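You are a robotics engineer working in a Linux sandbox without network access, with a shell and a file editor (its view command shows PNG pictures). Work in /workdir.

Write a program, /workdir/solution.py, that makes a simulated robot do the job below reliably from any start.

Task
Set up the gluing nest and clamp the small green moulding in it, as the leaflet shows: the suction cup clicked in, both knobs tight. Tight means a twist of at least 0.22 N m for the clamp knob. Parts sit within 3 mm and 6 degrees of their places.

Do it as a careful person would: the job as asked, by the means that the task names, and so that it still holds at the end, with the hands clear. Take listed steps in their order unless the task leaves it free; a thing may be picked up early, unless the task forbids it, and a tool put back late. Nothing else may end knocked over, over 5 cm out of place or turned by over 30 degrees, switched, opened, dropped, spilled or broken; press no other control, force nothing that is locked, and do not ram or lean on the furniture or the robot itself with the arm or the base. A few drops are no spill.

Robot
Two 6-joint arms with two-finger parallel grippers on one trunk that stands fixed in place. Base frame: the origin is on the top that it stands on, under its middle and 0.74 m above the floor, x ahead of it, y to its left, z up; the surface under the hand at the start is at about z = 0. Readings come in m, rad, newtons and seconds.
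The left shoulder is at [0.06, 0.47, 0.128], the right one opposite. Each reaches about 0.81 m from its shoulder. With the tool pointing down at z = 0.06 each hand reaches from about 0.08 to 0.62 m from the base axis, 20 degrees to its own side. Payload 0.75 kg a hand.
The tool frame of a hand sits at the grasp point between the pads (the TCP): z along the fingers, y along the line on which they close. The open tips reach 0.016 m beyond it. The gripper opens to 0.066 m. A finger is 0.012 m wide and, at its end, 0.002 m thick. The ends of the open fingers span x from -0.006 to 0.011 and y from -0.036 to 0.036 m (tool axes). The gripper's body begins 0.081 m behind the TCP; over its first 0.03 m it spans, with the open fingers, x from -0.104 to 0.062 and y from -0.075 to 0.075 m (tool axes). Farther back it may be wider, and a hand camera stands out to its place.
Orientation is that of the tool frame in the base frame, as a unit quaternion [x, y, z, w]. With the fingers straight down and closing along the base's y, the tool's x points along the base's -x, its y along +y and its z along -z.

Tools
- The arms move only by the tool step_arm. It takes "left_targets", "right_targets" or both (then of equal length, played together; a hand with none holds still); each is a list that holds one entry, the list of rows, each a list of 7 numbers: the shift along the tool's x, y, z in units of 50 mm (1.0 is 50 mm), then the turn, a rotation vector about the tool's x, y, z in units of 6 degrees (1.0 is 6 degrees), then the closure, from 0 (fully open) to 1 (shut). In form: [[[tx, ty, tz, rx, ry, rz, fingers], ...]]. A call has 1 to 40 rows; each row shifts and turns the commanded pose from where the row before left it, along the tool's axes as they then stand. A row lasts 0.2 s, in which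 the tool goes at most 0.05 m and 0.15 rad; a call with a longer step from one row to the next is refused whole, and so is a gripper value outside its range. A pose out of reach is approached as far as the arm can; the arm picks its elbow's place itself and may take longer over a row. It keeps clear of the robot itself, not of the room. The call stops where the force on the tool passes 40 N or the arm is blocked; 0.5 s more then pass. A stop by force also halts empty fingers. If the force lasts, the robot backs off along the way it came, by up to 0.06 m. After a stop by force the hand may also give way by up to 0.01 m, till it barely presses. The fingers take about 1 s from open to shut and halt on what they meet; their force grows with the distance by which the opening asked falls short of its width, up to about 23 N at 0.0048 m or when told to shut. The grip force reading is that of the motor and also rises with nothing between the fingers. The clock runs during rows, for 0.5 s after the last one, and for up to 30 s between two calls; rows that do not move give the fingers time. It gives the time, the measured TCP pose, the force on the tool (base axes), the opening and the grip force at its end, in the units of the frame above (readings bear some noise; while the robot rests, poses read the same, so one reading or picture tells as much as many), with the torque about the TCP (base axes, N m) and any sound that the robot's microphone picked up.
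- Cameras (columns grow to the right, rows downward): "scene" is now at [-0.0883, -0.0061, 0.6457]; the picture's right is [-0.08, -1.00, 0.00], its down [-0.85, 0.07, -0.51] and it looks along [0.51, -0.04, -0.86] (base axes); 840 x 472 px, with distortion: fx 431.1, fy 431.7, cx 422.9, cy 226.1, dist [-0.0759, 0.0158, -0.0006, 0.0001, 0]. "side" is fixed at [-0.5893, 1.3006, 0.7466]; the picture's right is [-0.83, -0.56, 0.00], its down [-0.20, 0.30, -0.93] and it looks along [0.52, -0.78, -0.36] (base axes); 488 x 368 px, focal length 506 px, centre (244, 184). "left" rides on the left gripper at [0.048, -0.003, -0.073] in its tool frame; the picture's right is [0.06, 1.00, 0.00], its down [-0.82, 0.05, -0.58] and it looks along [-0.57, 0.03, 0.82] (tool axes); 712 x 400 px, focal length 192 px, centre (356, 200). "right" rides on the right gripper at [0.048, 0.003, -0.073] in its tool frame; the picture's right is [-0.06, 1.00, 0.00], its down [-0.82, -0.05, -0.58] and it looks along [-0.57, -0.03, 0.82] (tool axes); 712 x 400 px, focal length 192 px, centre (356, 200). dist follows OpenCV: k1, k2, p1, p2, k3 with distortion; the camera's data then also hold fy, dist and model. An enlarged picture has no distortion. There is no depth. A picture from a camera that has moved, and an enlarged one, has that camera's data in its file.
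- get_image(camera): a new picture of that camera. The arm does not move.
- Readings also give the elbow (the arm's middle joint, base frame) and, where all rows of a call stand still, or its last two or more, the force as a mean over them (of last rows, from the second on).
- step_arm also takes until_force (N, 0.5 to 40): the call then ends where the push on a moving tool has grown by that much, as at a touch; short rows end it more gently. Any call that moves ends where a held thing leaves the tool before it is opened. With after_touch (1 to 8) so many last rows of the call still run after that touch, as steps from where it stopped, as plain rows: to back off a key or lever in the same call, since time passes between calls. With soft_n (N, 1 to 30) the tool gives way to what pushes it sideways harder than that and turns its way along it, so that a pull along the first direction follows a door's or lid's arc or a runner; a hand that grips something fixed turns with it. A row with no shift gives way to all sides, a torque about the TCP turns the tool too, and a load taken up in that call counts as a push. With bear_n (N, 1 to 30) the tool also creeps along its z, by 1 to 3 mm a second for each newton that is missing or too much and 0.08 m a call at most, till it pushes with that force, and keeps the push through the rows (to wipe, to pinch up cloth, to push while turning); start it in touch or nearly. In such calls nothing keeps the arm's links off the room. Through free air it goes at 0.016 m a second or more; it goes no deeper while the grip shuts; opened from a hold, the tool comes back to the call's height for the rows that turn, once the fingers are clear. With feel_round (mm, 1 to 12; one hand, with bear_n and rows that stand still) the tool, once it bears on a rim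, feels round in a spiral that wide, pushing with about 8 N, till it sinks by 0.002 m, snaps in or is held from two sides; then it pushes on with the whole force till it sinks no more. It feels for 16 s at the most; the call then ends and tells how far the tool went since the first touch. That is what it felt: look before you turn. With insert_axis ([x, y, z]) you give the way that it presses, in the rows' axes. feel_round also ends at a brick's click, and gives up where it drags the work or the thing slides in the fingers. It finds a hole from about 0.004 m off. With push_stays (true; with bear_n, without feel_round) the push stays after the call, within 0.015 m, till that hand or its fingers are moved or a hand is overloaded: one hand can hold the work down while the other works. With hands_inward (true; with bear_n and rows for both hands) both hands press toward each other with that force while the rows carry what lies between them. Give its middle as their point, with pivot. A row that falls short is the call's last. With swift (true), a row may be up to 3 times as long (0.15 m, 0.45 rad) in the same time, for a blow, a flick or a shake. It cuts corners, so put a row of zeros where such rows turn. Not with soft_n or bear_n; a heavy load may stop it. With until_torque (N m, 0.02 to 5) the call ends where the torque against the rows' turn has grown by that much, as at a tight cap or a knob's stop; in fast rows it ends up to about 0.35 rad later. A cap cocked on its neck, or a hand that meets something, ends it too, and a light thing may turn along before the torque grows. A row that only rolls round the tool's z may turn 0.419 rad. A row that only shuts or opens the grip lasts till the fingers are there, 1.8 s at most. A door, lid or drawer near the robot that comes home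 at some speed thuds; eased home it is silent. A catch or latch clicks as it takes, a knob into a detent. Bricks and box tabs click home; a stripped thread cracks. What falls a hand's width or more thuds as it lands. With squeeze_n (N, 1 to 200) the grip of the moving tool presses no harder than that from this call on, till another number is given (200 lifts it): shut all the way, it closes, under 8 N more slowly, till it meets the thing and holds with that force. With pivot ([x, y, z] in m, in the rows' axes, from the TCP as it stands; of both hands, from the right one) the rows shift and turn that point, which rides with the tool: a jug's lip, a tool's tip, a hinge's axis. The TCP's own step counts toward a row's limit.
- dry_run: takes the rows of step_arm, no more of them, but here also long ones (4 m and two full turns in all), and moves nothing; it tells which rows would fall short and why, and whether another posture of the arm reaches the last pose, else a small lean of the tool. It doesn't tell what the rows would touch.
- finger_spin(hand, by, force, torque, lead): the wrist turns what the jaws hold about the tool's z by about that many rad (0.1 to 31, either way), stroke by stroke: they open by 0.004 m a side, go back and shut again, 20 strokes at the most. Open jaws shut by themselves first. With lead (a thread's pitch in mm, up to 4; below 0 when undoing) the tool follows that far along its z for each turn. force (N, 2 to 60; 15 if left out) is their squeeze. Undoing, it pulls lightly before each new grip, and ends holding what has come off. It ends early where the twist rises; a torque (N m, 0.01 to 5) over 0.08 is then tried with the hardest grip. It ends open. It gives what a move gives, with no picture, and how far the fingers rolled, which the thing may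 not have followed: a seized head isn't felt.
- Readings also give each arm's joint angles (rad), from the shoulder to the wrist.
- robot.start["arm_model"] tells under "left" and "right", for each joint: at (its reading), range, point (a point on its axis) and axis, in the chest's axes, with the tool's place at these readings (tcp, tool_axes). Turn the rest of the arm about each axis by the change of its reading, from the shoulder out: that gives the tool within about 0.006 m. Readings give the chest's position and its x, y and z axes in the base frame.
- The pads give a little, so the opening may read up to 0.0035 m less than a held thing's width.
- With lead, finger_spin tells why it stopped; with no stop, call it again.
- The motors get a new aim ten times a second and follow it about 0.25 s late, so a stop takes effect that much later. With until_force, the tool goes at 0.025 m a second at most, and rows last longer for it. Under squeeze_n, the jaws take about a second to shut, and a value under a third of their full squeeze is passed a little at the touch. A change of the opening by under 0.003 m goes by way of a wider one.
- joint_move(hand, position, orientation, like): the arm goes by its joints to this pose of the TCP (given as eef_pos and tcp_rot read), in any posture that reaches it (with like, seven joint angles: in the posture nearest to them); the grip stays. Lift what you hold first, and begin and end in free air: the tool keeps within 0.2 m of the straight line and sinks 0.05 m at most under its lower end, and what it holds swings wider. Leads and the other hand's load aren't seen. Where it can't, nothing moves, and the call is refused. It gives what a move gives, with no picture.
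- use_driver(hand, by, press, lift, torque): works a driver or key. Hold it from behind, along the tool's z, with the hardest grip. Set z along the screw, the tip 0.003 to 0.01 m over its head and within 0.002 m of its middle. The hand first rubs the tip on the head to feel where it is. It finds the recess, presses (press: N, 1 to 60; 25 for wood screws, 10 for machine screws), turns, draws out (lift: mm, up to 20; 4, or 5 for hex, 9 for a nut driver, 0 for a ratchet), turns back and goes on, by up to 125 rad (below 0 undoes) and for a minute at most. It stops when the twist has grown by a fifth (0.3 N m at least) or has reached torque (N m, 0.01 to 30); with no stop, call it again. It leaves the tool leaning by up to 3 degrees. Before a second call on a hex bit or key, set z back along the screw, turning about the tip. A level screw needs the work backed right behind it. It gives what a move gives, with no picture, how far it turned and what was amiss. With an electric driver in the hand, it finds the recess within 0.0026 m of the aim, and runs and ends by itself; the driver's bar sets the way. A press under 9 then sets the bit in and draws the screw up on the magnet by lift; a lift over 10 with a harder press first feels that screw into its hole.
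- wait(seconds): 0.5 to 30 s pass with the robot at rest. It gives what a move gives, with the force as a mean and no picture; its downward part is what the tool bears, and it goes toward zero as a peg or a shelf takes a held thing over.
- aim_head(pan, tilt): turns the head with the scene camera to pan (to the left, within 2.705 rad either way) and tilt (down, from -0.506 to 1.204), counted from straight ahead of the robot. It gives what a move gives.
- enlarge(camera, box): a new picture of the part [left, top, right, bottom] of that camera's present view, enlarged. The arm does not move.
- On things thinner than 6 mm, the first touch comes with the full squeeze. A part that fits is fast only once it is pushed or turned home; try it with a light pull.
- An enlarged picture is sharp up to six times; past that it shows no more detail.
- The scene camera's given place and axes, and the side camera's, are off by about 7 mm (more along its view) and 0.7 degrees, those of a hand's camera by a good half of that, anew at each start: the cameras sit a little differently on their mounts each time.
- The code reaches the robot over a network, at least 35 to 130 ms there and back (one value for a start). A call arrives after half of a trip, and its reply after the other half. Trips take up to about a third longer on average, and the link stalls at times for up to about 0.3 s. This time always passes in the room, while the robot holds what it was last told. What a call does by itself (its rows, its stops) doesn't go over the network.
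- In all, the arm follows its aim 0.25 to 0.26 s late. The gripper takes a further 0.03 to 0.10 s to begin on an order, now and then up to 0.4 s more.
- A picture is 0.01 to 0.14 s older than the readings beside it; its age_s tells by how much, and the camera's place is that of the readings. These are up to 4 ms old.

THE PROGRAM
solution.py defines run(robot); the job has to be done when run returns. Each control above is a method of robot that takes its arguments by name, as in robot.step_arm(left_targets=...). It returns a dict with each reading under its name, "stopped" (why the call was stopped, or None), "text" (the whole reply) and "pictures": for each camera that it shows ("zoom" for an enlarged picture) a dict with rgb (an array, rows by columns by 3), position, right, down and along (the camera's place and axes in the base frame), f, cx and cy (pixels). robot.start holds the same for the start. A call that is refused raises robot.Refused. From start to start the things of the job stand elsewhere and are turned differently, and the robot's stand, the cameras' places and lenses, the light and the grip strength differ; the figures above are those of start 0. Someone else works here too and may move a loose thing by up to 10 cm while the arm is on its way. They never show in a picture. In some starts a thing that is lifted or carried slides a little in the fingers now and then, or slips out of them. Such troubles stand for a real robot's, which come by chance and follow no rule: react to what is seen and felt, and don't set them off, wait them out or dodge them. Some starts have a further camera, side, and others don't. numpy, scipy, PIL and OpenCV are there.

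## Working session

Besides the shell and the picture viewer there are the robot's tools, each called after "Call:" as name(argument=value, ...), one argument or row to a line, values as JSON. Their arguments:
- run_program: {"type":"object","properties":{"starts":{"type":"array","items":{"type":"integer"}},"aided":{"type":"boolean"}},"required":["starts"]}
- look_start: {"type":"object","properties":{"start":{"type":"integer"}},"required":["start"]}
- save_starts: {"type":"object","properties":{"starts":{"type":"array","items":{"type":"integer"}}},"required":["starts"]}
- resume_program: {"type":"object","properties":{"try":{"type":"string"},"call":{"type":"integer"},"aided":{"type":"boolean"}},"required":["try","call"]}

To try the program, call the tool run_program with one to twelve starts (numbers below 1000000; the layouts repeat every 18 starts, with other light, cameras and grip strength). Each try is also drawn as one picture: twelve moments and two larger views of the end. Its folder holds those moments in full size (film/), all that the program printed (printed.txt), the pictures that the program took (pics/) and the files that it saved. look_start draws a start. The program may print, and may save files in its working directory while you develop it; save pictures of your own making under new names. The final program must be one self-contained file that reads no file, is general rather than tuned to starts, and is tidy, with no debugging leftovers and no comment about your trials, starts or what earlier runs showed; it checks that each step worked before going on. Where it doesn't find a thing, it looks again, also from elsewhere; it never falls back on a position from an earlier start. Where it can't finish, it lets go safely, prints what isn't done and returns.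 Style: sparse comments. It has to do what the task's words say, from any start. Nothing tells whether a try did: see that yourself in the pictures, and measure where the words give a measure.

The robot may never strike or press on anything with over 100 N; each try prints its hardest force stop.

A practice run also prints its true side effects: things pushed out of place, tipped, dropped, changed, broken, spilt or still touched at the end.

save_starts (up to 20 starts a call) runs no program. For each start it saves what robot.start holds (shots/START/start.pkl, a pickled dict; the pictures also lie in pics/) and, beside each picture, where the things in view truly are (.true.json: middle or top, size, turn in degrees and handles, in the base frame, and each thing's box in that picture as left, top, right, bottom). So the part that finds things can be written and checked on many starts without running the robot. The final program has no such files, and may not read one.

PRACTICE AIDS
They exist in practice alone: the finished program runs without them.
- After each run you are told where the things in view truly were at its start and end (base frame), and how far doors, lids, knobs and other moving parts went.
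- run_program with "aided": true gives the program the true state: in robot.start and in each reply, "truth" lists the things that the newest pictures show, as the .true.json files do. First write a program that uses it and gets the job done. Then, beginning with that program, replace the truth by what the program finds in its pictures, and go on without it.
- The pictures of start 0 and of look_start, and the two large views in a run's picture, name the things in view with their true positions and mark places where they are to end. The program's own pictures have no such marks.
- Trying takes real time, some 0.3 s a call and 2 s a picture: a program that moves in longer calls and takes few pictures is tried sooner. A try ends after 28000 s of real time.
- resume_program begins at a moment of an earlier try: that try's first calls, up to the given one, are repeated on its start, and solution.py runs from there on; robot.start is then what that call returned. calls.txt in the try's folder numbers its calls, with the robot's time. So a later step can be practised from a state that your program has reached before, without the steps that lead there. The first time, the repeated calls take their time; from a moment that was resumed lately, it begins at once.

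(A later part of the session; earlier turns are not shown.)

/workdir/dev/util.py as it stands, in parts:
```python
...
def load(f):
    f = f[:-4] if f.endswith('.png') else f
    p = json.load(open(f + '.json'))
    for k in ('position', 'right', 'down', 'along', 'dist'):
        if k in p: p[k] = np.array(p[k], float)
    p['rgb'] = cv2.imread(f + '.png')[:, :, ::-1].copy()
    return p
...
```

```bash
cd /workdir; cat dev/x1.py dev/devlog.py dev/core.py dev/util.py dev/todo.py
```

```text
def park_pose(arm):
    return frame(DOWN, [0.25, 0.5 * arm.side, 0.25])


class Job:
    def __init__(self, robot):
        self.robot = robot
        self.arms = [Arm(robot, 'left'), Arm(robot, 'right')]
        self.busy = None

    def scene_zoom(self, centre, radius):
        pic = self.scene_picture
        x, y, z = apply(inv(self.scene_fix @ given_pose(pic)), centre)
        uv = pic['f'] * np.array([x, y]) / z + [pic['cx'], pic['cy']]
        p = self.robot.enlarge(camera='scene', box=zoom_box(uv, pic['f'] * radius / z, pic))['pictures']['zoom']
        return View(p, self.scene_fix @ given_pose(p))

    def begin(self, kinds):
        for arm in self.arms:
            arm.jump(park_pose(arm)); say('jump', (arm.command - arm.q) * 1e3)
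        self.robot.aim_head(pan=0.0, tilt=1.05)
        r = self.robot.get_image(camera='scene'); self.scene_picture = r['pictures']['scene']; truth = r['truth']; self.scene_fix = np.eye(4)
        w = np.mean([t['centre'] for t in truth if 'washer' in t['name']], 0)
        guess = frame(p=[round((w[0] - 0.138) / 0.05) * 0.05 - 0.01, round((w[1] + 0.22) / 0.05) * 0.05, PLATE_TOP])
        view = self.scene_zoom(guess[:3, 3], 0.11)
        fit = locate([view], PLATE, guess, spread(10, 0.8), rounds=2); say('plate', fit.share, untwist(fit.pose) * 1e3)
        self.scene_fix = guess @ inv(fit.pose)
        room = self.room = Room(guess)
        for t in truth:
            kind = next((k for k, _ in STEPS if k.name in t['name']), None)
            if kind is None: continue
            c = np.array(t['centre']); part = Part(kind, frame(rot_z(t['yaw'] * DEG), c - kind.centre)); room.parts.append(part)
            if kind in kinds:
                view = self.scene_zoom(c, 0.06 if kind is not MOULDING else 0.09); fits = []
                for yaw in (np.arange(0, 360, 20) if t['tilt'] > 45 else [0] if kind.is_round else [0, 90, 180, 270]):
                    rest = kind.rests[1 if t['tilt'] > 45 else 0]
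                    T = frame(rot_z((t['yaw'] + yaw) * DEG)) @ rest
                    T = shifted(T, np.r_[(c - apply(T, kind.shape.middle))[:2], t['foot_top_z'][0]])
                    fits.append(locate([view], kind.shape, T, spread_at(T, frame(p=c), [6, 6, 0.5], [0.5, 0.5, 0.01 if kind.is_round and t['tilt'] < 45 else 7])))
                fit = max(fits, key=lambda f: f.share); part.pose = fit.pose
                say(kind.name, 'share', fit.share, (apply(fit.pose, kind.shape.middle) - c) * 1e3)

    def travel(self, arm, T, held=None, rest=1):
        if self.busy not in (None, arm):
            self.busy.run(self.room.route(self.busy, park_pose(self.busy)))
        self.busy = arm
        arm.run(self.room.route(arm, T, held), rest)

    def calibrate(self, arm):
        room = self.room
        say('tips', arm.learn_fingertips())
        poses = []
        while len(poses) < 25:
            p = apply(room.plate, [RNG.uniform(-0.12, 0.04), arm.side * RNG.uniform(-0.08, 0.18), RNG.uniform(0.11, 0.15)])
            to = room.plate[:3, 3] - p
            R = rot_z(np.arctan2(to[1], to[0]) + RNG.uniform(-1.2, 1.2)) @ DOWN @ rot_y(RNG.uniform(-0.5, 0.5)) @ rot_x(RNG.uniform(-0.2, 0.2))
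            T = frame(R, p)
            if room.pose_cost(arm, T, 0) < 4 and room.arm_clearance(arm, arm.joints_for(T)) > 0.025:
                seen = apply(inv(arm.camera_pose(arm.joints_for(T))), room.plate[:3, 3])
                if abs(seen[0]) < 0.9 * seen[2] and abs(seen[1]) < 0.55 * seen[2]:
                    poses.append(T)
        def doubt(T):
            q = arm.joints_for(T); p = arm.true_pose(q)[:3, 3]
            J = np.array([arm.true_pose(q, arm.errors + d)[:3, 3] - p for d in np.eye(18) * 1e-5]).T / 1e-5
            return np.sqrt(np.trace(J @ arm.cov @ J.T))
        for k in range(7):
            poses.sort(key=doubt); T = poses.pop(); d = doubt(T)
            self.travel(arm, T, rest=2)
            before = arm.pose
            ok = arm.learn_plate(room.plate, room.blockers())
            say('cal', arm.name, ok is not None, 'doubt', d * 1e3, 'moved', (arm.pose[:3, 3] - before[:3, 3]) * 1e3)
        say('errors', arm.errors * np.repeat([1e3, 57, 57, 57, 1e3, 57], 3))

    def sight(self, arm, part, mm=4, deg=5):
        kind = part.kind
        view = arm.look(part.centre, kind.shape.radius + 0.012)
        upright = abs(part.pose[2, 2]) > 0.95
        cov = spread_at(part.pose, frame(p=part.centre), [mm, mm, 0.5], [0.6, 0.6, 0.01 if kind.is_round and upright else deg])
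        return locate([view], kind.shape, part.pose, cov, self.room.blockers(part) + arm.blockers(), rounds=2)

    def take(self, part, plan):
        arm, kind = plan.arm, part.kind
        arm.closure = 1 - plan.opening / FULL_OPENING
        self.travel(arm, raised(plan.start @ plan.grasp.pose, TAKE_RISE), rest=2)
        fit = self.sight(arm, part); d = kind.apart(fit.pose, part.pose)
        say('sight', kind.name, fit.share, fit.count, d[0] * 1e3, d[1] / DEG, 'z', fit.pose[2, 3] * 1e3)
        if fit.share < 0.4: raise Trouble('not seen')
        part.pose = kind.nearest(fit.pose, plan.start)
        T = part.pose @ plan.grasp.pose
        arm.glide(raised(T, 0.03)); arm.glide(raised(T, 0.012), 8 * MM); say('  above', np.array(arm.miss(raised(T, 0.012))) * 1e3)
        arm.settle(T, side=0.8 * MM, step=5 * MM); say('  at', np.array(arm.miss(T)) * 1e3)
        arm.jaws(0, 5)
        in_hand = inv(arm.pose) @ part.pose
        say('  width', arm.width * 1e3, 'of', plan.grasp.width * 1e3, np.array(arm.miss(T)) * 1e3)
        arm.glide(raised(arm.pose, 0.04), rest=2)
        say('  width', arm.width * 1e3)
        if arm.width < plan.grasp.width - 0.006: raise Trouble('empty')
        return self.in_hand(arm, part, in_hand)

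    def in_hand(self, arm, part, held):
        kind = part.kind; T = arm.pose @ held
        view = arm.look(apply(T, kind.centre), kind.shape.radius + 0.008)
        cov = spread_at(T, arm.pose @ frame(p=PINCH), [2, 0.7, 2], [1.5, 5, 3])
        fit = locate([view], kind.shape, T, cov, arm.blockers(), rounds=2)
        new = inv(arm.pose) @ kind.nearest(fit.pose, T); P = frame(p=PINCH)
        say('  in hand', fit.share, fit.count, untwist(inv(P) @ new @ inv(held) @ P) * [1e3, 1e3, 1e3, 57, 57, 57], 'sd', np.sqrt(np.diag(np.linalg.inv(fit.info + np.linalg.inv(cov)))) * [1e3, 1e3, 1e3, 57, 57, 57])
        note('inhand', kind.name, pose=arm.pose, cam=view.pose, prior=T, fit=fit.pose, width=arm.width)
        return new if fit.share > 0.4 else held

    def give(self, part, plan, held, entry, on_plate=True):
        """entry: how far above its goal the part first meets something"""
        arm, kind, room = plan.arm, part.kind, self.room
        goal = kind.nearest(plan.goal, plan.goal @ plan.grasp.pose @ held)
        self.travel(arm, raised(goal @ inv(held), entry + 0.016), (part, held), rest=2)
        say('  width', arm.width * 1e3)
        if arm.width < plan.grasp.width - 0.006: raise Trouble('lost')
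        before = arm.pose
        ok = arm.learn_plate(room.plate, room.blockers(part) + [(kind.shape, arm.pose @ held)])
        say('  plate', ok is not None, (arm.pose[:3, 3] - before[:3, 3]) * 1e3)
        held = self.in_hand(arm, part, held)
        goal = kind.nearest(goal, arm.pose @ held); T = goal @ inv(held); tip = held[:3, 3]
        def tell(tag, h):
            d = apply(arm.pose, tip) - apply(T, tip)
            say('  ' + tag, 'want', h * 1e3, 'is', d * 1e3, 'ang', untwist(arm.pose @ inv(T))[3:] / DEG, 'F', arm.force, 'w', arm.width * 1e3)
        arm.glide(raised(T, entry + 0.008), 4 * MM); tell('hover', entry + 0.008)
        arm.settle(raised(T, entry + 0.003), tip, step=3 * MM); tell('hover', entry + 0.003)
        if kind is KNOB and on_plate:
            return self.screw(part, arm, T, entry, tell, goal)
        if entry > 0.016:
            arm.glide(raised(T, entry - 0.008), 2 * MM, free=False); tell('in', entry - 0.008)
            if arm.miss(raised(T, entry - 0.008), tip)[1] > 0.004: raise Trouble('blocked')
            arm.glide(raised(T, 0.004), 4 * MM, free=False); tell('in', 0.004)
        arm.glide(raised(T, -0.002 if on_plate else -0.0005), 2 * MM, free=False); tell('seat', -0.002)
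        if kind is CUP and on_plate:
            for k in range(5):
                arm.send([arm.inverse(raised(arm.forward(arm.command), -0.004))], 2); tell('push', k)
                if arm.force[2] > 26: break
            arm.send([arm.q.copy()], 2); arm.slack[:] = 0; tell('relax', 0)
        arm.jaws(plan.release, 4); tell('open', 0)
        part.pose = goal
        arm.glide(raised(arm.pose, 0.012), 4 * MM, rest=0); arm.glide(raised(T, max(entry, 0.03) + 0.02), rest=2)
        self.check(arm, part, goal)

    def check(self, arm, part, goal):
        kind = part.kind
        view = arm.look(part.centre, kind.shape.radius + 0.012)
        fit = locate([view], kind.shape, goal, spread([1, 1, 3], [2, 2, 0.01 if kind.is_round else 2]), self.room.blockers(part) + arm.blockers() + [(PLATE, self.room.plate)], rounds=2)
        say('  check', fit.share, fit.count, untwist(inv(goal) @ fit.pose) * [1e3, 1e3, 1e3, 57, 57, 57])

    def screw(self, part, arm, T, entry, tell, goal):
        for h in (-0.001, -0.003, -0.005):
            arm.glide(raised(T, entry + h), 2 * MM, free=False); tell('on', entry + h)
        for k in range(6):
            r = self.robot.finger_spin(hand=arm.name, by=25.0, force=20, torque=0.3, lead=1.25); arm.take(r); tell('spin', k)
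            arm.look(apply(goal, [0, 0, 0.02]), 0.04)
            if 'twist' in r['text'] or r['stopped']: break
        arm.command = arm.q.copy(); arm.slack[:] = 0
        arm.jaws(0.05, 3); part.pose = goal
        arm.glide(raised(arm.pose, 0.05), rest=2)
        self.check(arm, part, goal)

    def spots(self, part):
        room = self.room; out = []
        for x, y in itertools.product(np.arange(0.06, 0.4, 0.03), np.arange(-0.21, 0.22, 0.03)):
            T = frame(p=[x, y, 0]); free = room.clearance([(part.kind.shape, T)], part, 0.05)
            if free > 0.02 and max(norm(T[:2, 3] - a.shoulder[:2]) for a in self.arms) < 0.6:
                out.append((max(norm(T[:2, 3] - a.shoulder[:2]) for a in self.arms) - 2 * free, x, y))
        return [frame(p=[x, y, 0]) for _, x, y in sorted(out)]

    def fit_part(self, kind, seat_):
        room = self.room; goal = room.plate @ seat_; entry = kind.entry - seat_[2, 3]
        fits = (lambda g: g.pose[2, 2] < -0.999) if kind is KNOB else None
        loose = [p for p in room.parts if p.kind is kind and p.seat is None]
        t0 = time.time()
        plans = [(room.plan(self.arms, p, p.pose, goal, entry + 0.016, fits=fits), p) for p in loose]
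        plans = sorted(((pl, p) for pl, p in plans if pl), key=lambda x: x[0].cost)
        if not plans or plans[0][0].cost > 7:
            part = loose[0]; spot = self.spots(part)[0]
            plan = room.plan(self.arms, part, part.pose, spot, 0.016)
            say('TRANSFER', kind.name, plan.arm.name, plan.cost, spot[:3, 3] * 1e3)
            self.give(part, plan, self.take(part, plan), 0, False)
            plans = [(room.plan(self.arms, part, part.pose, goal, entry + 0.016, fits=fits), part)]
        plan, part = plans[0]
        say('PLAN', kind.name, plan.arm.name, plan.cost, 'tilt', np.arctan2(plan.grasp.pose[0, 2], -plan.grasp.pose[2, 2]) / DEG, 'width', plan.grasp.width * 1e3, plan.opening * 1e3, plan.release * 1e3, 'secs', time.time() - t0)
        self.give(part, plan, self.take(part, plan), entry)
        part.seat = seat_


def run(robot):
    job = Job(Spy(robot))
    try:
        job.begin([k for k, _ in TODO])
        for arm in job.arms: job.calibrate(arm)
        for kind, seats in TODO:
            for s in seats:
                try: job.fit_part(kind, s)
                except Trouble as e:
                    say('TROUBLE', e); arm = job.busy; arm.jaws(0.05, 4); arm.glide(raised(arm.pose, 0.05))
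        job.travel(job.busy, park_pose(job.busy))
    except Exception:
        say(traceback.format_exc())
    dump()

import pickle, time, traceback
LOG = []
CLOCK = [0.0, 0, 0]
def note(tag, *a, **k):
    LOG.append(dict(tag=tag, a=a, t=CLOCK[0], call=CLOCK[1], pic=CLOCK[2], **{n: (v.copy() if isinstance(v, np.ndarray) else v) for n, v in k.items()}))
def say(*a):
    s = '%6.1f c%d p%d ' % tuple(CLOCK) + ' '.join(np.array2string(np.asarray(x), precision=2, suppress_small=True) if isinstance(x, (np.ndarray, tuple)) else '%.2f' % x if isinstance(x, float) else str(x) for x in a)
    with open('say.txt', 'a') as f: f.write(s + '\n')
def dump():
    pickle.dump(LOG, open('log.pkl', 'wb'))
class Spy:
    def __init__(s, robot):
        s._r = robot; s.start = robot.start; s.Refused = robot.Refused; s.truth = {}
    def __getattr__(s, name):
        def f(**kw):
            r = getattr(s._r, name)(**kw); CLOCK[1] += 1
            if 'clock' in r: CLOCK[0] = r['clock']
            if r.get('pictures'): CLOCK[2] += 1
            note('call', name, kw=kw, r={k: v for k, v in r.items() if k != 'pictures'})
            odd = [l for l in r.get('text', '').split('\n') if not l.startswith(('clock', 'left_', 'right_', 'chest', 'head pan', 'left joints', 'right joints', 'taken', 'stops so far')) and 'times; it has' not in l]
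            if odd: say('   TEXT', name, ' | '.join(odd)[:400])
            return r
        return f
import glob as _g, os as _o
for _f in sorted(_g.glob('/workdir/src/[a-y]_*.py')): exec(compile(open(_f).read(), _f, 'exec'))
from util import load, sheet, runlog, json, pickle, glob
np.set_printoptions(precision=4, suppress=True, linewidth=170)
def dots(v, P, im=None, col=(255, 0, 255), scale=1, r=14):
    if im is None: im = cv2.resize(v.rgb, None, fx=scale, fy=scale, interpolation=cv2.INTER_CUBIC)
    for u in (v.pixel(P) + 0.5) * scale - 0.5:
        if abs(u).max() < 5000: cv2.circle(im, (int(u[0] * 16), int(u[1] * 16)), r, col, -1, cv2.LINE_AA, 4)
    return im
def draw(v, shape, T, im=None, col=(255, 0, 255), scale=1, blockers=()):
    return dots(v, apply(T, v.visible(shape, T, blockers)[0]), im, col, scale)
import numpy as np, cv2, json, glob, pickle, os
from scipy.spatial.transform import Rotation as Rot
np.set_printoptions(precision=4, suppress=True, linewidth=170)
def load(f):
    f = f[:-4] if f.endswith('.png') else f
    p = json.load(open(f + '.json'))
    for k in ('position', 'right', 'down', 'along', 'dist'):
        if k in p: p[k] = np.array(p[k], float)
    p['rgb'] = cv2.imread(f + '.png')[:, :, ::-1].copy()
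    return p
def back(p, u, v, z):
    d = p['along'] + p['right'] * (u - p['cx']) / p['f'] + p['down'] * (v - p['cy']) / p['f']
    return p['position'] + d * (z - p['position'][2]) / d[2]
def sheet(ims, cols, name, w=None, scale=1.0):
    H = max(i.shape[0] for i in ims); W = max(i.shape[1] for i in ims)
    rows = (len(ims) + cols - 1) // cols
    m = np.zeros((rows * H, cols * W, 3), np.uint8)
    for k, i in enumerate(ims):
        if i.ndim == 2: i = np.dstack([i] * 3)
        m[k // cols * H:k // cols * H + i.shape[0], k % cols * W:k % cols * W + i.shape[1]] = i
    if w: scale = w / m.shape[1]
    if scale != 1: m = cv2.resize(m, None, fx=scale, fy=scale, interpolation=cv2.INTER_AREA)
    cv2.imwrite(name, m[:, :, ::-1])
def runlog(run):
    L = pickle.load(open(run + '/log.pkl', 'rb'))
    fs = sorted((f for f in glob.glob(run + '/pics/*.png') if not os.path.basename(f).startswith('000_')), key=lambda f: int(os.path.basename(f).split('_')[0]))
    pe = [e for e in L if e['name'] in ('get_image', 'enlarge')]
    if len(fs) != len(pe): print('count mismatch', len(fs), len(pe))
    for e, f in zip(pe, fs): e['file'] = f
    return L
TODO = STEPS[:3]
```

```bash
cd /workdir; cat runs/008_start0/say.txt | cut -c1-230 | head -150; ls runs/008_start0; cat dev/b5.py
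```

```text
   1.9 c1 p0 jump [  4.23 -14.54   2.9   -3.38  -2.72   4.6 ]
   3.8 c2 p0 jump [ -2.58 -20.42   2.73  -1.98  -6.05  -2.6 ]
   4.9 c5 p2 plate 0.92 [296.09   6.64  19.06  12.94 -12.88  -8.55]
   4.9 c6 p3 nest pin share 0.50 [2.76 0.07 0.17]
   4.9 c7 p4 nest pin share 0.86 [2.52 0.25 0.13]
   4.9 c8 p5 nest pin share 0.86 [2.69 0.22 0.29]
   4.9 c9 p6 rest block share 0.76 [ 1.87 -0.06  0.46]
   4.9 c10 p7 rest block share 0.79 [1.29 0.18 0.37]
   4.9 c11 p8 suction cup share 0.99 [ 2.11 -0.45 -0.12]
   4.9 c12 p9 tips True
  12.7 c14 p10 cal left True doubt 25.21 moved [-0.65 -3.3  -1.73]
  18.4 c16 p11 cal left True doubt 4.41 moved [-1.47  0.35  1.54]
  22.9 c18 p12 cal left True doubt 1.02 moved [-0.14  0.01  0.58]
  27.4 c20 p13 cal left True doubt 0.72 moved [ 0.09  0.18 -0.45]
  30.7 c22 p14 cal left True doubt 0.58 moved [-0.07 -0.07  0.01]
  36.2 c24 p15 cal left True doubt 0.52 moved [-0.   -0.01  0.05]
  40.8 c26 p16 cal left True doubt 0.45 moved [ 0.06 -0.07 -0.03]
  40.8 c26 p16 errors [-1.93  0.99 -0.38  0.22 -0.36  0.47  0.12  0.14  0.02 -1.65 -1.14 -0.2
 -0.83 -1.43  0.85  0.32 -0.18 -0.12]
  40.8 c27 p17 tips True
  51.8 c30 p18 cal right True doubt 24.97 moved [-0.81  3.46 -0.45]
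  58.9 c32 p19 cal right True doubt 4.45 moved [ 2.38  0.66 -0.36]
  64.8 c34 p20 cal right True doubt 0.98 moved [0.01 0.11 0.04]
  70.9 c36 p21 cal right True doubt 0.74 moved [ 0.06 -0.25 -0.31]
  76.4 c38 p22 cal right True doubt 0.57 moved [-0.15 -0.07 -0.19]
  80.1 c40 p23 cal right True doubt 0.53 moved [-0.08  0.16  0.21]
  83.9 c42 p24 cal right True doubt 0.46 moved [-0.02  0.14  0.06]
  83.9 c42 p24 errors [-1.27  0.83 -0.41  0.05  0.16  0.53  0.13  0.01 -0.16 -1.75 -0.76  3.14
  0.27  1.85 -4.05  0.04 -0.1   0.05]
  83.9 c42 p24 PLAN suction cup left 0.02 tilt 0.00 width 26.00 42.00 42.00 secs 0.17
  91.6 c45 p25 sight suction cup 0.94 44 0.61 0.40 z -0.26
  95.1 c47 p25   above [ 0.62 -0.5   2.51]
 103.1 c53 p25   at [ 0.37 -0.67  8.26]
 104.9 c54 p25   width 24.40 of 26.00 [ 0.43 -0.11  6.12]
 107.0 c55 p25   width 24.40
 107.0 c56 p26   in hand 1.00 49 [-0.42  0.36 -0.29  0.46  0.46  0.  ] sd [0.12 0.12 0.17 0.21 0.17 2.98]
 111.2 c57 p26   width 24.40
 111.2 c58 p27   plate True [0.01 0.04 0.01]
 111.2 c59 p28   in hand 1.00 49 [ 0.06 -0.02  0.02 -0.04  0.07  0.  ] sd [0.12 0.13 0.17 0.21 0.17 2.98]
 112.9 c60 p28   hover want 20.00 is [-0.03  0.61 16.26] ang [0.24 0.16 0.  ] F [ 2.7 -6.8  0.6] w 24.40
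 120.6 c66 p28   hover want 15.00 is [-0.08  2.02 14.24] ang [ 0.41  0.01 -0.02] F [ 0.4 -0.4  0.8] w 24.40
 123.2 c67 p28   seat want -2.00 is [ 0.72 -1.41  1.96] ang [-0.17 -0.02  0.14] F [ 2.2 -1.   1.3] w 24.40
 124.3 c68 p28    TEXT step_arm heard: snap
 124.3 c68 p28   push want 0.00 is [ 0.58 -0.89 -0.61] ang [-0.19  0.    0.17] F [ 0.   1.2 11.8] w 24.40
 125.4 c69 p28   push want 1000.00 is [ 0.33 -0.89 -0.71] ang [-0.18  0.03  0.16] F [-0.7  2.2 15.8] w 24.40
 126.6 c70 p28   push want 2000.00 is [ 0.48 -1.18 -0.79] ang [-0.45 -0.1   0.16] F [-0.8  5.3 19.7] w 24.40
 127.7 c71 p28   push want 3000.00 is [ 0.68 -1.62 -1.85] ang [-0.71 -0.23  0.15] F [-3.   6.7 18.4] w 24.10
 128.9 c72 p28   push want 4000.00 is [ 1.42 -2.6  -4.08] ang [-0.99 -0.42  0.13] F [-2.4  7.4 18.5] w 23.50
 130.0 c73 p28   relax want 0.00 is [ 1.4  -2.38 -4.12] ang [-0.9  -0.39  0.02] F [-2.5  4.3  4.1] w 23.20
 132.0 c74 p28   open want 0.00 is [ 1.19 -2.44 -4.2 ] ang [-0.93 -0.3   0.07] F [-0.5  0.8 -0.7] w 42.30
 135.6 c77 p29   check 0.98 48 [-0.23  0.27 -0.65  0.1   0.26 -0.  ]
 135.6 c77 p29 PLAN rest block right 0.45 tilt 0.00 width 40.00 56.00 56.00 secs 0.55
 144.1 c80 p30 sight rest block 0.88 133 0.97 0.26 z 0.46
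 147.6 c82 p30   above [ 0.48 -0.51  3.54]
 151.6 c85 p30   at [ 0.61 -0.96  4.36]
 153.6 c86 p30   width 39.40 of 40.00 [ 2.47 -1.85  7.52]
 155.7 c87 p30   width 39.40
 155.7 c88 p31   in hand 0.88 129 [-0.03 -1.72  0.52  0.1  -0.01 -0.2 ] sd [0.1  0.07 0.12 0.12 0.21 0.16]
 162.4 c89 p31   width 39.40
 162.4 c90 p32   plate True [ 0.1  -0.07  0.04]
 162.4 c91 p33   in hand 0.85 123 [ 0.   -0.16  0.15  0.51 -0.1   0.21] sd [0.11 0.08 0.13 0.14 0.22 0.17]
 164.6 c92 p33   hover want 20.00 is [-1.39 -1.16 11.47] ang [-0.44  0.16  0.2 ] F [ 2.5  4.5 -1. ] w 39.40
 172.9 c98 p33   hover want 15.00 is [-0.37  0.39 15.83] ang [0.06 0.   0.14] F [2.6 3.2 0.8] w 39.40
 175.4 c99 p33   seat want -2.00 is [0.46 0.36 3.44] ang [ 0.42 -0.24 -0.13] F [-0.3 -0.5  1.4] w 39.40
 177.0 c100 p33   open want 0.00 is [ 1.06 -0.35  1.42] ang [ 0.13 -0.36 -0.11] F [-3.1 -5.2 -0.5] w 56.30
 180.7 c103 p34   check 0.88 133 [-0.35 -0.04  0.17 -0.12 -0.47 -0.17]
 180.7 c103 p34 PLAN rest block right 0.32 tilt 0.00 width 40.00 56.00 56.00 secs 0.19
 187.0 c105 p35 sight rest block 0.89 136 0.45 0.11 z 0.61
 190.5 c107 p35   above [0.41 0.01 3.57]
 198.6 c113 p35   at [ 0.42 -1.74  3.16]
 200.5 c114 p35   width 39.40 of 40.00 [ 0.15 -1.65  5.68]
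 202.7 c115 p35   width 39.40
 202.7 c116 p36   in hand 0.87 131 [-0.23  0.2  -0.04  0.2   0.1   0.11] sd [0.09 0.06 0.12 0.12 0.19 0.16]
 208.3 c117 p36   width 39.40
 208.3 c118 p37   plate True [-0.03 -0.04 -0.02]
 208.3 c119 p38   in hand 0.86 129 [-0.08 -0.11  0.17  0.7  -0.14  0.31] sd [0.09 0.07 0.12 0.13 0.2  0.16]
 210.7 c120 p38   hover want 20.00 is [-0.15 -0.13 19.35] ang [ 0.02  0.09 -0.12] F [0.9 0.8 1.5] w 39.40
 217.3 c125 p38   hover want 15.00 is [-0.31 -0.28 14.19] ang [-0.16 -0.    0.08] F [ 2.6  4.4 -0.7] w 39.40
 220.2 c126 p38   seat want -2.00 is [ 0.12 -0.11  0.45] ang [-0.02  0.05  0.05] F [-1.1 -0.7  8.7] w 39.40
 222.6 c127 p38   open want 0.00 is [-0.04 -0.35  0.79] ang [-0.13  0.11  0.06] F [-0.8 -2.3 -0.4] w 56.30
 225.9 c130 p39   check 0.84 127 [-0.32 -0.16  0.14 -0.16  0.45  0.22]
 225.9 c130 p39 PLAN nest pin left 0.38 tilt 10.00 width 14.30 30.30 30.30 secs 0.77
 234.9 c133 p40 sight nest pin 0.89 129 1.88 0.23 z 1.64
 238.2 c135 p40   above [0.89 2.62 3.39]
 239.6 c136 p40   at [ 0.6  -0.28  4.22]
 241.5 c137 p40   width 13.30 of 14.30 [ 1.13 -1.59  7.2 ]
 243.7 c138 p40   width 13.30
 243.7 c139 p41   in hand 0.99 122 [-0.27 -0.65  0.33 -0.42 -0.51  0.08] sd [0.09 0.07 0.22 0.09 0.23 2.84]
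 248.7 c140 p41   width 13.30
 248.7 c141 p42   plate True [-0.04 -0.13  0.04]
 248.7 c142 p43   in hand 0.94 116 [ 0.09 -0.03 -0.1  -0.   -0.11  0.  ] sd [0.09 0.07 0.22 0.09 0.24 2.86]
 250.5 c143 p43   hover want 22.00 is [-0.11  0.13 19.63] ang [0.26 0.08 0.05] F [-0.5  2.3  0.3] w 13.30
 257.2 c148 p43   hover want 17.00 is [-0.09  0.19 17.29] ang [-0.   -0.15 -0.13] F [ 3.1 -7.8 -0.5] w 13.30
 260.4 c149 p43   seat want -2.00 is [ 0.86 -0.08  2.35] ang [-0.02 -0.1  -0.15] F [ 1.1 -1.9  0.9] w 13.30
 261.9 c150 p43   open want 0.00 is [-0.16 -0.28  1.26] ang [-0.16  0.18  0.11] F [ 0.3 -1.7  0.9] w 30.20
 265.2 c153 p44   check 0.85 122 [ 0.11  0.03  0.05  0.03 -0.69 -0.  ]
 265.2 c153 p44 PLAN nest pin left 0.06 tilt 0.00 width 14.30 30.30 30.30 secs 0.38
 268.9 c155 p45 sight nest pin 0.94 137 1.22 0.14 z 1.16
 272.0 c157 p45   above [0.16 0.25 4.19]
 278.7 c162 p45   at [ 0.48 -0.48  1.51]
 280.7 c163 p45   width 13.30 of 14.30 [ 0.72 -0.58  3.69]
 282.8 c164 p45   width 13.30
 282.8 c165 p46   in hand 0.96 110 [-1.07 -0.31 -0.29 -0.51 -0.62  0.  ] sd [0.08 0.07 0.26 0.1  0.19 2.98]
 286.8 c166 p46   width 13.30
 286.8 c167 p47   plate True [ 0.01 -0.   -0.02]
 286.8 c168 p48   in hand 0.92 106 [-0.01 -0.03  0.12  0.06  0.05  0.  ] sd [0.08 0.08 0.26 0.11 0.19 2.98]
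 289.3 c169 p48   hover want 22.00 is [ 0.61  0.41 13.69] ang [0.95 0.26 0.18] F [ 0.4 -2.2  1.5] w 13.30
 297.2 c175 p48   hover want 17.00 is [ 0.05  1.29 16.  ] ang [ 0.29  0.02 -0.05] F [-3.1  7.5 -2.1] w 13.30
 300.4 c176 p48   seat want -2.00 is [-0.84  0.3   0.21] ang [ 0.29 -0.02 -0.17] F [ 0.3 -0.4  5.9] w 13.30
 302.8 c177 p48   open want 0.00 is [-0.56  0.35  0.22] ang [ 0.27  0.   -0.12] F [-0.7  0.4 -0.4] w 30.20
 306.1 c180 p49   check 0.91 134 [-0.07 -0.33  0.34 -0.04 -0.41 -0.  ]
 306.1 c180 p49 PLAN nest pin left 1.05 tilt -20.00 width 14.30 30.30 30.30 secs 0.19
 316.5 c183 p50 sight nest pin 0.93 138 1.75 0.53 z 1.61
 320.0 c185 p50   above [ 3.56  4.2  21.98]
 328.2 c191 p50   at [1.97 0.54 3.47]
 330.0 c192 p50   width 13.30 of 14.30 [ 1.56 -0.99  9.1 ]
 332.1 c193 p50   width 13.30
 332.1 c194 p51   in hand 0.95 109 [ 0.97  1.51 -0.45 -0.21 -0.39 -0.08] sd [0.07 0.1  0.29 0.12 0.12 2.57]
 347.1 c196 p51   width 13.30
 347.1 c197 p52   plate True [0.1  0.04 0.08]
 347.1 c198 p53   in hand 0.88 101 [ 0.03 -0.03  0.16  0.03 -0.02  0.01] sd [0.07 0.1  0.29 0.12 0.12 2.56]
 348.8 c199 p53   hover want 22.00 is [ 0.03 -0.07 21.17] ang [ 0.09 -0.06 -0.16] F [ 1.4 -1.1  0.5] w 13.30
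 356.7 c205 p53   hover want 17.00 is [-0.98  1.65 15.28] ang [0.39 0.22 0.2 ] F [-0.5  1.8 -0.6] w 13.30
 359.7 c206 p53   seat want -2.00 is [ 0.4  -0.33  0.26] ang [-0.04 -0.41 -0.43] F [-2.6  0.8  9.6] w 13.30
 362.1 c207 p53   open want 0.00 is [0.33 0.31 0.49] ang [ 0.12 -0.4  -0.37] F [-0.2  2.3 -0.9] w 30.20
 366.0 c210 p54   check 0.88 130 [-0.09  0.23 -0.13 -0.12 -0.09 -0.  ]
calls.txt
film
film.png
log.pkl
pics
printed.txt
say.txt
solution.py
import pickle, numpy as np, sys
np.set_printoptions(precision=1, suppress=True, linewidth=220, formatter={'float': lambda x: '%6.1f' % x})
L = pickle.load(open(sys.argv[1] + '/log.pkl', 'rb')); a, b = int(sys.argv[2]), int(sys.argv[3])
for e in L:
    if e['tag'] == 'run' and a <= e['call'] <= b:
        print('%3d' % e['call'], e['a'][0][0], 'n%2d' % e['n'], 'want', np.clip((e['at'] - e['start']) * 1e3, -99, 99), 'err', (e['q'] - e['at']) * 1e3, 'e', (e['cmd'] - e['q']) * 1e3, 'play', e['play'][1:3] * 1e3)
```

View /workdir/start0/pics/000_scene.png

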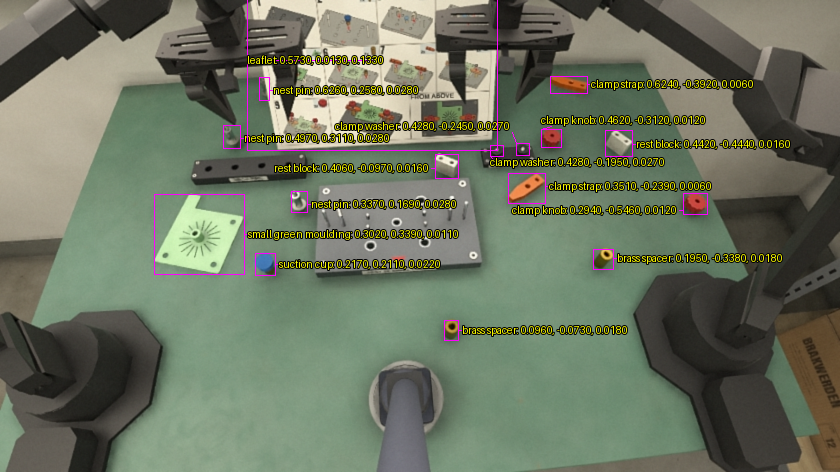

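```bash
cd /workdir/dev; python3 b5.py ../runs/008_start0 43 135 | cut -c1-200
```

```text
 43 r n15 want [ -99.0  -99.0   82.4   99.0   99.0  -99.0] err [   5.3  -17.7    6.6    3.1   -3.4    3.4] e [  -9.2  -12.7   -3.3    2.6    5.6   -6.5] play [  15.0    8.0]
 44 l n14 want [ -99.0   99.0   99.0   -3.0  -99.0  -99.0] err [   5.0   19.7   -4.4   -1.8   -4.3    2.0] e [  -8.6   -4.5    5.9    2.2   -2.4  -11.8] play [  15.0    8.0]
 46 l n 4 want [  -6.0   11.2   45.8    4.3  -74.5   -3.6] err [  -3.1    1.4   -3.8    3.7    7.2   -5.4] e [  -5.5   -5.9    9.7    3.4   -9.6   -6.3] play [  15.0    8.0]
 47 l n 5 want [   2.7   33.4   32.9   -4.0  -71.0    5.7] err [  -3.1   -0.2    2.3    2.8   -2.0   -5.7] e [   2.6   -5.7    7.4   -2.1   -7.6    6.4] play [  15.0    8.0]
 48 l n 3 want [   2.8   25.5   15.1   -3.1  -40.7    5.9] err [   0.4   -1.3    3.9   -0.3   -7.9   10.1] e [   2.2   -4.4    3.5   -1.9    0.3   -3.8] play [  15.0    8.0]
 49 l n 3 want [  -0.4    1.3   -3.9    0.0    7.9  -10.1] err [  -2.3    2.3    0.5   -3.4   -0.8   -9.9] e [  -2.3   -6.7  -13.0    1.5    9.2   -4.3] play [  15.0    8.2]
 50 l n 3 want [   2.3   -2.3   -0.5    3.7    0.8    9.9] err [   1.9   -2.7   -4.3   -0.5    6.3   -0.9] e [   1.2  -34.0   -8.7    6.5    2.9    1.1] play [  14.2    8.2]
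 51 l n 3 want [  -1.9    2.7    4.3    0.5   -6.3    0.9] err [   1.1   -1.0    2.1    3.1   -3.9    3.1] e [  -4.2   -4.6    5.5    3.4   -1.7   -2.1] play [  14.5    7.5]
 52 l n 3 want [  -1.1    1.0   -2.1   -3.1    3.9   -3.1] err [  -2.2   -0.3    2.3   -0.6   -3.2    1.1] e [  -1.9   -4.3  -11.8   -0.7    7.6   -8.2] play [  14.5    8.2]
 53 l n 3 want [   2.2    0.0   -2.3    0.6    3.2   -1.1] err [  -0.1    1.6    1.1   -0.5   -1.0   -7.9] e [   3.1   -5.9  -12.9    4.2    8.6   -0.3] play [  14.5    8.2]
 55 l n 6 want [   1.0  -77.7  -64.0    0.4   99.0    0.0] err [   0.9   -6.5    7.3    0.5   -0.5    2.0] e [   2.5  -28.1  -18.3   -0.2    7.5   -2.3] play [  14.5    8.2]
 57 l n15 want [ -99.0   99.0  -99.0    9.0   99.0   99.0] err [  -0.3   13.9   -8.4   -1.9    6.9   -0.8] e [  -2.2  -13.0    6.5    1.7   -7.5   -1.5] play [  14.5    8.2]
 60 l n 3 want [   0.5   -8.8   26.4    1.2  -31.4    0.0] err [   0.7    5.7    2.6   -0.7   -3.2    1.0] e [   2.1  -47.7    4.0    2.4   -4.2   -2.5] play [  16.2    8.2]
 61 l n 3 want [  -0.8   -1.6    7.2    0.7  -10.6   -1.0] err [   0.8    1.0   -6.2   -0.7    9.0    1.0] e [  -3.3  -48.7   10.2    3.1  -13.2   -3.5] play [  16.2    8.2]
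 62 l n 1 want [  -0.8   -1.0    6.2    0.7   -9.0   -1.0] err [   0.1   -0.2   -1.3    3.0   -1.7   -0.0] e [  -3.3  -48.5   11.5    0.1  -11.5   -3.5] play [  16.2    8.2]
 63 l n 3 want [   0.0    0.0    1.3   -3.0    1.7    0.0] err [  -1.7   -0.5    4.7   -2.3    1.7   -2.0] e [  -1.6  -48.0    6.8   -2.3   -5.2   -1.5] play [  16.2    8.2]
 64 l n 3 want [   1.7    0.7   -4.7    2.3   -1.7    2.0] err [   1.4   -0.9    3.6   -1.2  -10.3    1.0] e [   2.0  -14.6  -13.3    2.3   -1.9    3.2] play [  16.5    9.3]
 65 l n 3 want [  -1.4    0.9   -3.6    1.2   10.3   -1.0] err [   1.4   -0.4   -2.0   -1.2   -2.1    1.0] e [  -3.6  -14.2  -11.3    3.5    2.6   -2.9] play [  16.5    9.3]
 66 l n 3 want [  -1.4    0.4    2.0    1.2    2.1   -1.0] err [   0.2   -0.5    3.5    3.0    3.4   -0.0] e [  -3.8  -13.7    3.8    0.5   -0.8   -2.8] play [  16.5    8.2]
 67 l n 9 want [  -0.4   16.1   26.6   -2.7  -49.1    0.0] err [   0.5   -0.3  -13.1   -1.3   10.6   -2.0] e [  -4.3  -13.5   16.9   -2.3  -15.1   -0.8] play [  16.5    8.2]
 75 l n 5 want [   0.0  -11.7  -20.2    0.0   31.9    0.0] err [   0.1   11.9   -0.6    0.0    2.2    0.0] e [  -0.5  -29.3   -6.4    1.6   -2.6   -2.0] play [  16.5    8.2]
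 76 l n 5 want [  -0.4  -35.5  -99.0    2.4   99.0    0.8] err [   1.2   19.6    5.5   -1.1   -4.8    0.2] e [  -4.2  -48.9  -11.9    4.7    2.2    0.7] play [  16.5    8.2]
 78 l n20 want [  99.0  -99.0   99.0   -5.0   99.0   99.0] err [ -12.6  -29.1    0.5    5.5   -0.4   -5.5] e [  13.4  -19.8    4.0   -4.9    2.7    6.2] play [  16.5    8.2]
 79 r n12 want [  99.0   99.0  -99.0   -4.9  -99.0   99.0] err [  -5.0   12.4   -5.9   -5.6    7.6    0.7] e [   0.8    4.9  -13.5    0.2  -10.0   -0.2] play [  15.0    8.0]
 81 r n 4 want [   3.5   19.9   33.5   10.2  -67.4   -6.2] err [  -0.4    4.9   -2.1    3.9    1.1   -2.8] e [   1.2    0.1    4.6    0.9  -11.1   -4.3] play [  15.0    8.6]
 82 r n 5 want [   0.0   24.8   27.0   -3.8  -55.7    2.6] err [  -0.1   -0.0    2.1    3.7   -3.6   -2.6] e [   1.3    0.1    2.6   -5.2   -7.5    3.6] play [  15.0    8.6]
 83 r n 3 want [   0.5   21.4   12.6   -3.7  -32.5    2.5] err [   1.0   -1.3    2.9   -3.5   -0.5    2.5] e [   0.4    1.3   -0.3   -1.7   -7.0    1.1] play [  15.0    8.6]
 84 r n 3 want [  -1.0    1.3   -2.9    3.5    0.5   -2.5] err [  -0.7    2.5   -3.9    3.6   -0.2   -4.5] e [  -3.9   -1.1  -13.6   -0.6    1.2   -1.3] play [  15.0    7.5]
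 85 r n 3 want [   0.7   -2.5    3.9   -3.6    0.0    4.5] err [  -0.7    2.0    0.8    3.6    0.0   -4.5] e [   1.4  -33.1    0.4   -6.7    1.2    7.4] play [  15.6    7.2]
 87 r n 6 want [   0.0  -67.1  -54.2    0.0   99.0    0.5] err [   1.7    1.5   -5.9   -4.1   -0.9    6.5] e [  -0.9  -33.2  -13.8   -0.8    2.5    0.9] play [  15.6    5.4]
 89 r n27 want [  99.0   99.0  -99.0   -7.6   99.0  -99.0] err [  -3.0   13.6  -26.2   -0.7   17.3   -3.3] e [   2.1  -15.7   12.4   -0.1  -23.0   -2.6] play [  15.6    5.4]
 92 r n 5 want [   0.0   -6.4   38.8    7.9  -31.8   -2.2] err [   2.0    2.5   23.7   -0.6  -18.2   -1.8] e [   0.1  -49.4   -0.5    5.1   -4.8   -0.8] play [  16.4    2.4]
 93 r n 4 want [  -1.6   -2.2   -7.7    0.6    1.8    1.8] err [  -1.0   -0.4   -2.4    2.5    9.3    2.2] e [  -3.9  -49.0   -2.9    2.6   -6.0    3.8] play [  16.4    2.4]
 94 r n 3 want [   1.0    0.4    2.4   -2.5   -9.3   -2.2] err [  -1.2   -1.2    6.8   -0.5   -6.0   -1.8] e [   1.7  -15.0   -4.9   -1.9   -2.6    0.1] play [  16.7    2.4]
 95 r n 3 want [   1.2    1.2   -6.8    0.5    6.0    1.8] err [   0.9   -0.9    6.8   -0.5   -6.2    0.2] e [   0.8  -14.1  -16.5    3.3    6.0    4.3] play [  16.7    4.4]
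 96 r n 3 want [  -0.9    0.9   -6.8    0.5    6.2    0.0] err [  -0.9   -0.4    3.1   -0.4   -2.2    2.0] e [  -3.4  -13.7  -19.6    3.7    8.2    2.3] play [  16.7    4.4]
 97 r n 3 want [   0.9    0.4   -3.1    0.4    2.2   -2.2] err [  -1.1    0.0   -6.6    0.5    5.0    0.2] e [   2.3  -13.7  -13.0    3.2    3.2   -2.2] play [  16.7    4.4]
 98 r n 3 want [   1.1    0.0    6.6   -0.5   -5.0    0.0] err [   0.7   -0.3   -2.3    0.4    1.6   -2.0] e [   1.6  -13.5   -1.9   -2.2   -4.5   -0.2] play [  16.7    5.1]
 99 r n 9 want [  -0.4    5.1   49.8   -0.4  -53.9    1.7] err [  -0.5  -11.0    2.7   -0.9   -0.1    2.3] e [  -3.2   -2.4   -4.6   -1.3   -4.4    2.0] play [  16.7    5.1]
101 r n 5 want [   0.0   -3.6  -33.2    0.0   36.8    0.0] err [  -0.8    5.0   -3.2    4.4    0.4    0.0] e [  -2.6  -44.5  -11.6   -1.8    2.1    2.0] play [  18.2    4.1]
102 r n 6 want [   1.0   13.5  -99.0    0.0   99.0   -2.0] err [   0.2    4.2  -13.8   -0.3    6.1   -2.0] e [   2.5  -12.2    2.2   -1.5   -3.9   -0.6] play [  17.0    4.1]
104 r n24 want [ -99.0  -99.0   99.0   -0.9  -99.0   99.0] err [   4.1   -0.6    9.1   -3.0   -4.4    1.0] e [  -6.7  -45.6    1.4    1.5   -6.4    1.8] play [  17.0    4.1]
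106 r n 4 want [  -4.5   20.4   24.1    2.7  -47.5    0.0] err [  -2.5   -5.8   -3.3    6.2   -0.1    0.0] e [  -4.2   -5.9    4.7    0.5   -6.3    1.8] play [  18.7    4.1]
107 r n 5 want [   2.4   24.6   32.3   -6.3  -47.8    0.0] err [  -0.7   -0.5    0.9    1.5    0.9    2.0] e [   1.6   -5.4    3.8   -3.5   -7.2   -0.2] play [  18.7    4.1]
108 r n 3 want [   0.4   14.6   15.9   -1.6  -31.8   -1.8] err [  -0.4   -6.7    9.7    1.6   -5.0   -4.2] e [   2.0    1.4   -5.8   -5.0   -2.2    0.6] play [  18.7    4.1]
109 r n 3 want [   0.6    6.7   -9.7   -1.6    5.0    4.2] err [  -0.6    1.2    3.3    1.5    0.1   -4.2] e [   2.7    0.2  -17.4   -6.6    4.5    6.9] play [  18.7    5.1]
110 r n 3 want [   0.6   -1.2   -3.3   -1.5    0.0    4.2] err [   2.7    1.0   -9.2   -4.7    8.7    1.8] e [  -0.0  -38.2   -8.2   -1.9   -4.2    5.1] play [  19.0    5.1]
111 r n 3 want [  -2.7   -1.0    9.2    4.7   -8.8   -1.8] err [   0.3    0.6   -2.6   -0.8   -3.4    1.8] e [  -5.9  -38.8    4.7    2.3   -7.6   -1.4] play [  19.0    5.9]
112 r n 3 want [   0.0   -0.6    2.6    0.8    3.4   -1.8] err [  -0.0   -1.0    7.2   -0.9   -6.9    1.8] e [  -5.8  -37.8   -2.5    3.2    4.1   -3.2] play [  19.0    5.9]
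113 r n 3 want [   0.0    1.0   -7.2    0.9    6.9   -1.8] err [  -0.8    2.0    2.5    2.6   -3.0   -0.2] e [  -5.0   -1.8  -16.9    0.6    7.1   -3.0] play [  18.4    6.7]
115 r n 6 want [   0.0  -42.4  -63.3    0.0   99.0    0.0] err [   0.1    3.6    9.7    0.1   -7.8   -2.0] e [  -4.9  -46.2  -19.0    0.6    8.0   -1.0] play [  19.5    6.7]
117 r n22 want [  99.0  -99.0   99.0   -4.7  -51.9  -99.0] err [  -1.4   -4.4   -6.8   -3.4    2.9   -0.4] e [   2.2   -2.8    1.1    0.1   -3.8   -0.6] play [  19.5    6.7]
120 r n 6 want [  -2.8   18.2   10.8   13.1  -12.4  -11.9] err [  -0.7    0.4    1.6    1.7   -1.6    0.9] e [  -2.9   -3.2   -0.5    0.8   -2.2   -1.5] play [  19.5    6.7]
121 r n 2 want [   0.6    5.0    6.7   -1.7  -12.1   -1.0] err [   1.1    0.7   -1.3    0.6   -1.7   -0.0] e [   1.3   -3.9    0.8   -2.2   -0.5   -1.5] play [  19.5    6.7]
122 r n 3 want [  -1.1   -0.7    1.3   -0.6    1.7    0.0] err [   1.5   -0.3    2.0   -1.2    5.1    0.0] e [  -4.8  -42.6   -1.2   -1.0    5.1   -1.5] play [  19.4    6.7]
123 r n 3 want [  -1.5    0.0   -2.0    1.2   -5.1    0.0] err [   1.2   -0.1   -6.3    0.6    0.7    1.0] e [  -6.0  -42.4   -8.2    1.1   -3.2   -2.5] play [  19.4    4.8]
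124 r n 3 want [  -1.2    0.5    6.3   -0.6   -0.7   -1.0] err [  -0.5    1.3   -5.1   -1.2    0.1   -0.0] e [  -5.6   -5.0    6.5   -0.0   -3.4   -2.5] play [  19.0    6.3]
125 r n 3 want [   0.5   -1.3    5.1    1.2    0.0    0.0] err [   1.0    1.4    0.4   -1.5    0.4    0.0] e [  -1.0  -44.4    6.1    3.8   -3.8   -2.5] play [  19.4    6.3]
126 r n11 want [  -0.9   18.5   25.6    1.5  -46.4    0.0] err [  -0.7   -2.5   -4.3    0.6    7.7   -2.0] e [  -5.2   -3.1   10.4    3.2  -11.4   -0.5] play [  19.4    6.3]
128 r n 5 want [   0.0  -14.0  -18.4    0.0   32.4    0.0] err [   0.5    6.9    5.5    1.2   -6.7    2.0] e [  -5.7  -49.1   -6.0    2.0   -0.3   -2.5] play [  21.5    8.0]
129 r n 4 want [   0.4  -43.7  -72.5   -2.0   99.0    0.4] err [  -0.5   -1.9    2.8   -1.0   -1.4    5.6] e [  -0.2  -47.2   -8.9   -0.2    1.1   -2.3] play [  21.5    8.0]
131 r n18 want [ -99.0  -99.0   99.0   -3.9   99.0   99.0] err [   3.3  -35.8   11.3    2.2   -1.6    1.2] e [  -8.8  -11.5   -4.2   -2.4    2.7   -3.5] play [  21.5    8.0]
132 l n15 want [ -99.0   99.0  -99.0   99.0  -99.0  -99.0] err [   6.3   29.4  -13.4    2.6    6.8   -2.0] e [   2.0  -16.3    1.0   -0.1   -7.9    2.5] play [  16.5    8.2]
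134 l n 3 want [  -5.4   -8.4   44.4   -1.8  -55.6   -4.6] err [   1.5   -4.8   11.1   -6.5   -5.3    0.6] e [   0.5  -44.4    6.3   -1.0   -2.6    1.9] play [  15.0    4.9]
135 l n 5 want [  -1.7   28.6   15.9   11.2  -44.8  -10.2] err [   1.1   -5.7   -0.7   -4.4    7.0    5.2] e [  -0.6   -8.6    7.0    6.9   -9.6   -3.3] play [  16.8    4.9]
```

```bash
cd /workdir; head -c 2500 runs/008_start0/calls.txt; python3 - <<'E'
import pickle
L=pickle.load(open('runs/008_start0/log.pkl','rb'))
c=[e for e in L if e['tag']=='call']
print(c[67]['r']['text']); print(c[67]['r'].keys())
E
```

```text
1 1.9 s joint_move
2 3.8 s joint_move
3 4.9 s aim_head
4 5.0 s get_image
5 5.0 s enlarge
6 5.5 s enlarge
7 5.7 s enlarge
8 5.8 s enlarge
9 6.0 s enlarge
10 6.3 s enlarge
11 6.7 s enlarge
12 6.8 s enlarge
13 12.7 s step_arm
14 12.8 s get_image
15 18.4 s step_arm
16 18.5 s get_image
17 22.9 s step_arm
18 23.0 s get_image
19 27.4 s step_arm
20 27.4 s get_image
21 30.7 s step_arm
22 30.7 s get_image
23 36.2 s step_arm
24 36.2 s get_image
25 40.8 s step_arm
26 40.9 s get_image
27 41.1 s enlarge
28 46.4 s step_arm
29 51.8 s step_arm
30 51.8 s get_image
31 58.9 s step_arm
32 58.9 s get_image
33 64.8 s step_arm
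34 64.8 s get_image
35 70.9 s step_arm
36 71.0 s get_image
37 76.4 s step_arm
38 76.5 s get_image
39 80.1 s step_arm
40 80.1 s get_image
41 83.9 s step_arm
42 84.0 s get_image
43 87.9 s step_arm
44 91.6 s step_arm
45 91.7 s enlarge
46 93.3 s step_arm
47 95.1 s step_arm
48 96.4 s step_arm
49 97.8 s step_arm
50 99.1 s step_arm
51 100.5 s step_arm
52 101.8 s step_arm
53 103.1 s step_arm
54 104.9 s step_arm
55 107.0 s step_arm
56 107.1 s enlarge
57 111.2 s step_arm
58 111.2 s get_image
59 111.5 s enlarge
60 112.9 s step_arm
61 114.3 s step_arm
62 115.2 s step_arm
63 116.6 s step_arm
64 117.9 s step_arm
65 119.2 s step_arm
66 120.6 s step_arm
67 123.2 s step_arm
68 124.3 s step_arm
69 125.4 s step_arm
70 126.6 s step_arm
71 127.7 s step_arm
72 128.9 s step_arm
73 130.0 s step_arm
74 132.0 s step_arm
75 133.6 s step_arm
76 135.6 s step_arm
77 135.6 s enlarge
78 140.7 s step_arm
79 144.1 s step_arm
80 144.1 s enlarge
81 145.8 s step_arm
82 147.6 s step_arm
83 148.9 s step_arm
84 150.3 s step_arm
85 151.6 s step_arm
86 153.6 s step_arm
87 155.7 s step_arm
88 155.8 s enlarge
89 162.4 s step_arm
90 162.4 s get_image
91 162.6 s enlarge
92 164.6 s step_arm
93 166.1 s step_arm
94 167.5 s step_arm
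95 168.8 s step_arm
96 170.2 s step_arm
97 171.5 s step_arm
98 172.9 s step_arm
99 175.4 s step_arm
100 177.0 s step_arm
101 178.5 s step_arm
102 180.7 s step_arm
103 180.8 s enlarge
104 187.0 s step_arm
105 187.0 s enlarge
106 188.8 s step_arm
107 190.5 s step_arm
108 191.8 s step_arm
109 193.2 s step_arm
110 194.5 s step_arm
111 195.9 s step_arm
112 197.2 s step_arm
113 198.6 s step_arm
114 200.5 s step_arm
115 202.7 s step_arm
116 202.7 s enlarge
117 208.3 s step_arm
118 208.3 s get_image
119 208.6 s enlarge
120 210.7 s step_arm
121 211.9 s step_arm
122 213.2 s step_arm
123 214.6 s step_arm
124 215.9 s step_arm
125 217.3 s step_arm
126 220.2 s step_arm
127 222.6 s step_arm
1clock: 124.3
left_eef_pos: [0.2918, -0.001, 0.0532]
left_tcp_rot: [0.507, 0.862, 0.014, 0.006]
left_contact_force: [0.0, 1.2, 11.8]
left_mean force: [0.67, 1.41, 9.23]
left_ft_torque: [0.06, -0.01, -0.02]
left_width: 0.0244
left_gripper_force: 22.5
left_joint angles: [1.124, 0.677, 0.0, 1.134, -0.031, 1.335, 0.068]
left_elbow: [0.1612, 0.258, 0.324]
right_eef_pos: [0.2436, -0.4938, 0.2513]
right_tcp_rot: [-0.024, 1.0, 0.017, 0.003]
right_contact_force: [1.3, -0.1, -0.3]
right_mean force: [1.07, -0.24, -0.04]
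right_ft_torque: [0.02, -0.02, 0.01]
right_width: 0.0661
right_gripper_force: 0.0
right_joint angles: [-0.166, -0.572, 0.0, 2.014, 0.035, 1.7, -0.211]
right_elbow: [-0.0511, -0.4509, 0.4119]
left joints allow a turn about the tool's z of: [3.142, -2.967]
chest position: [0.0001, -0.0001, 0.1282]
chest axes: [[1.0, 0.0, 0.0001], [0.0, 1.0, 0.0], [-0.0001, 0.0, 1.0]]
head pan, tilt: [-0.002, 1.051]
heard: snap
dict_keys(['stopped', 'text', 'clock', 'left_eef_pos', 'left_tcp_rot', 'left_contact_force', 'left_mean force', 'left_ft_torque', 'left_width', 'left_gripper_force', 'left_joint angles', 'left_elbow', 'right_eef_pos', 'right_tcp_rot', 'right_contact_force', 'right_mean force', 'right_ft_torque', 'right_width', 'right_gripper_force', 'right_joint angles', 'right_elbow', "left joints allow a turn about the tool's z of", 'chest position', 'chest axes', 'head pan, tilt', 'heard', 'truth'])
```

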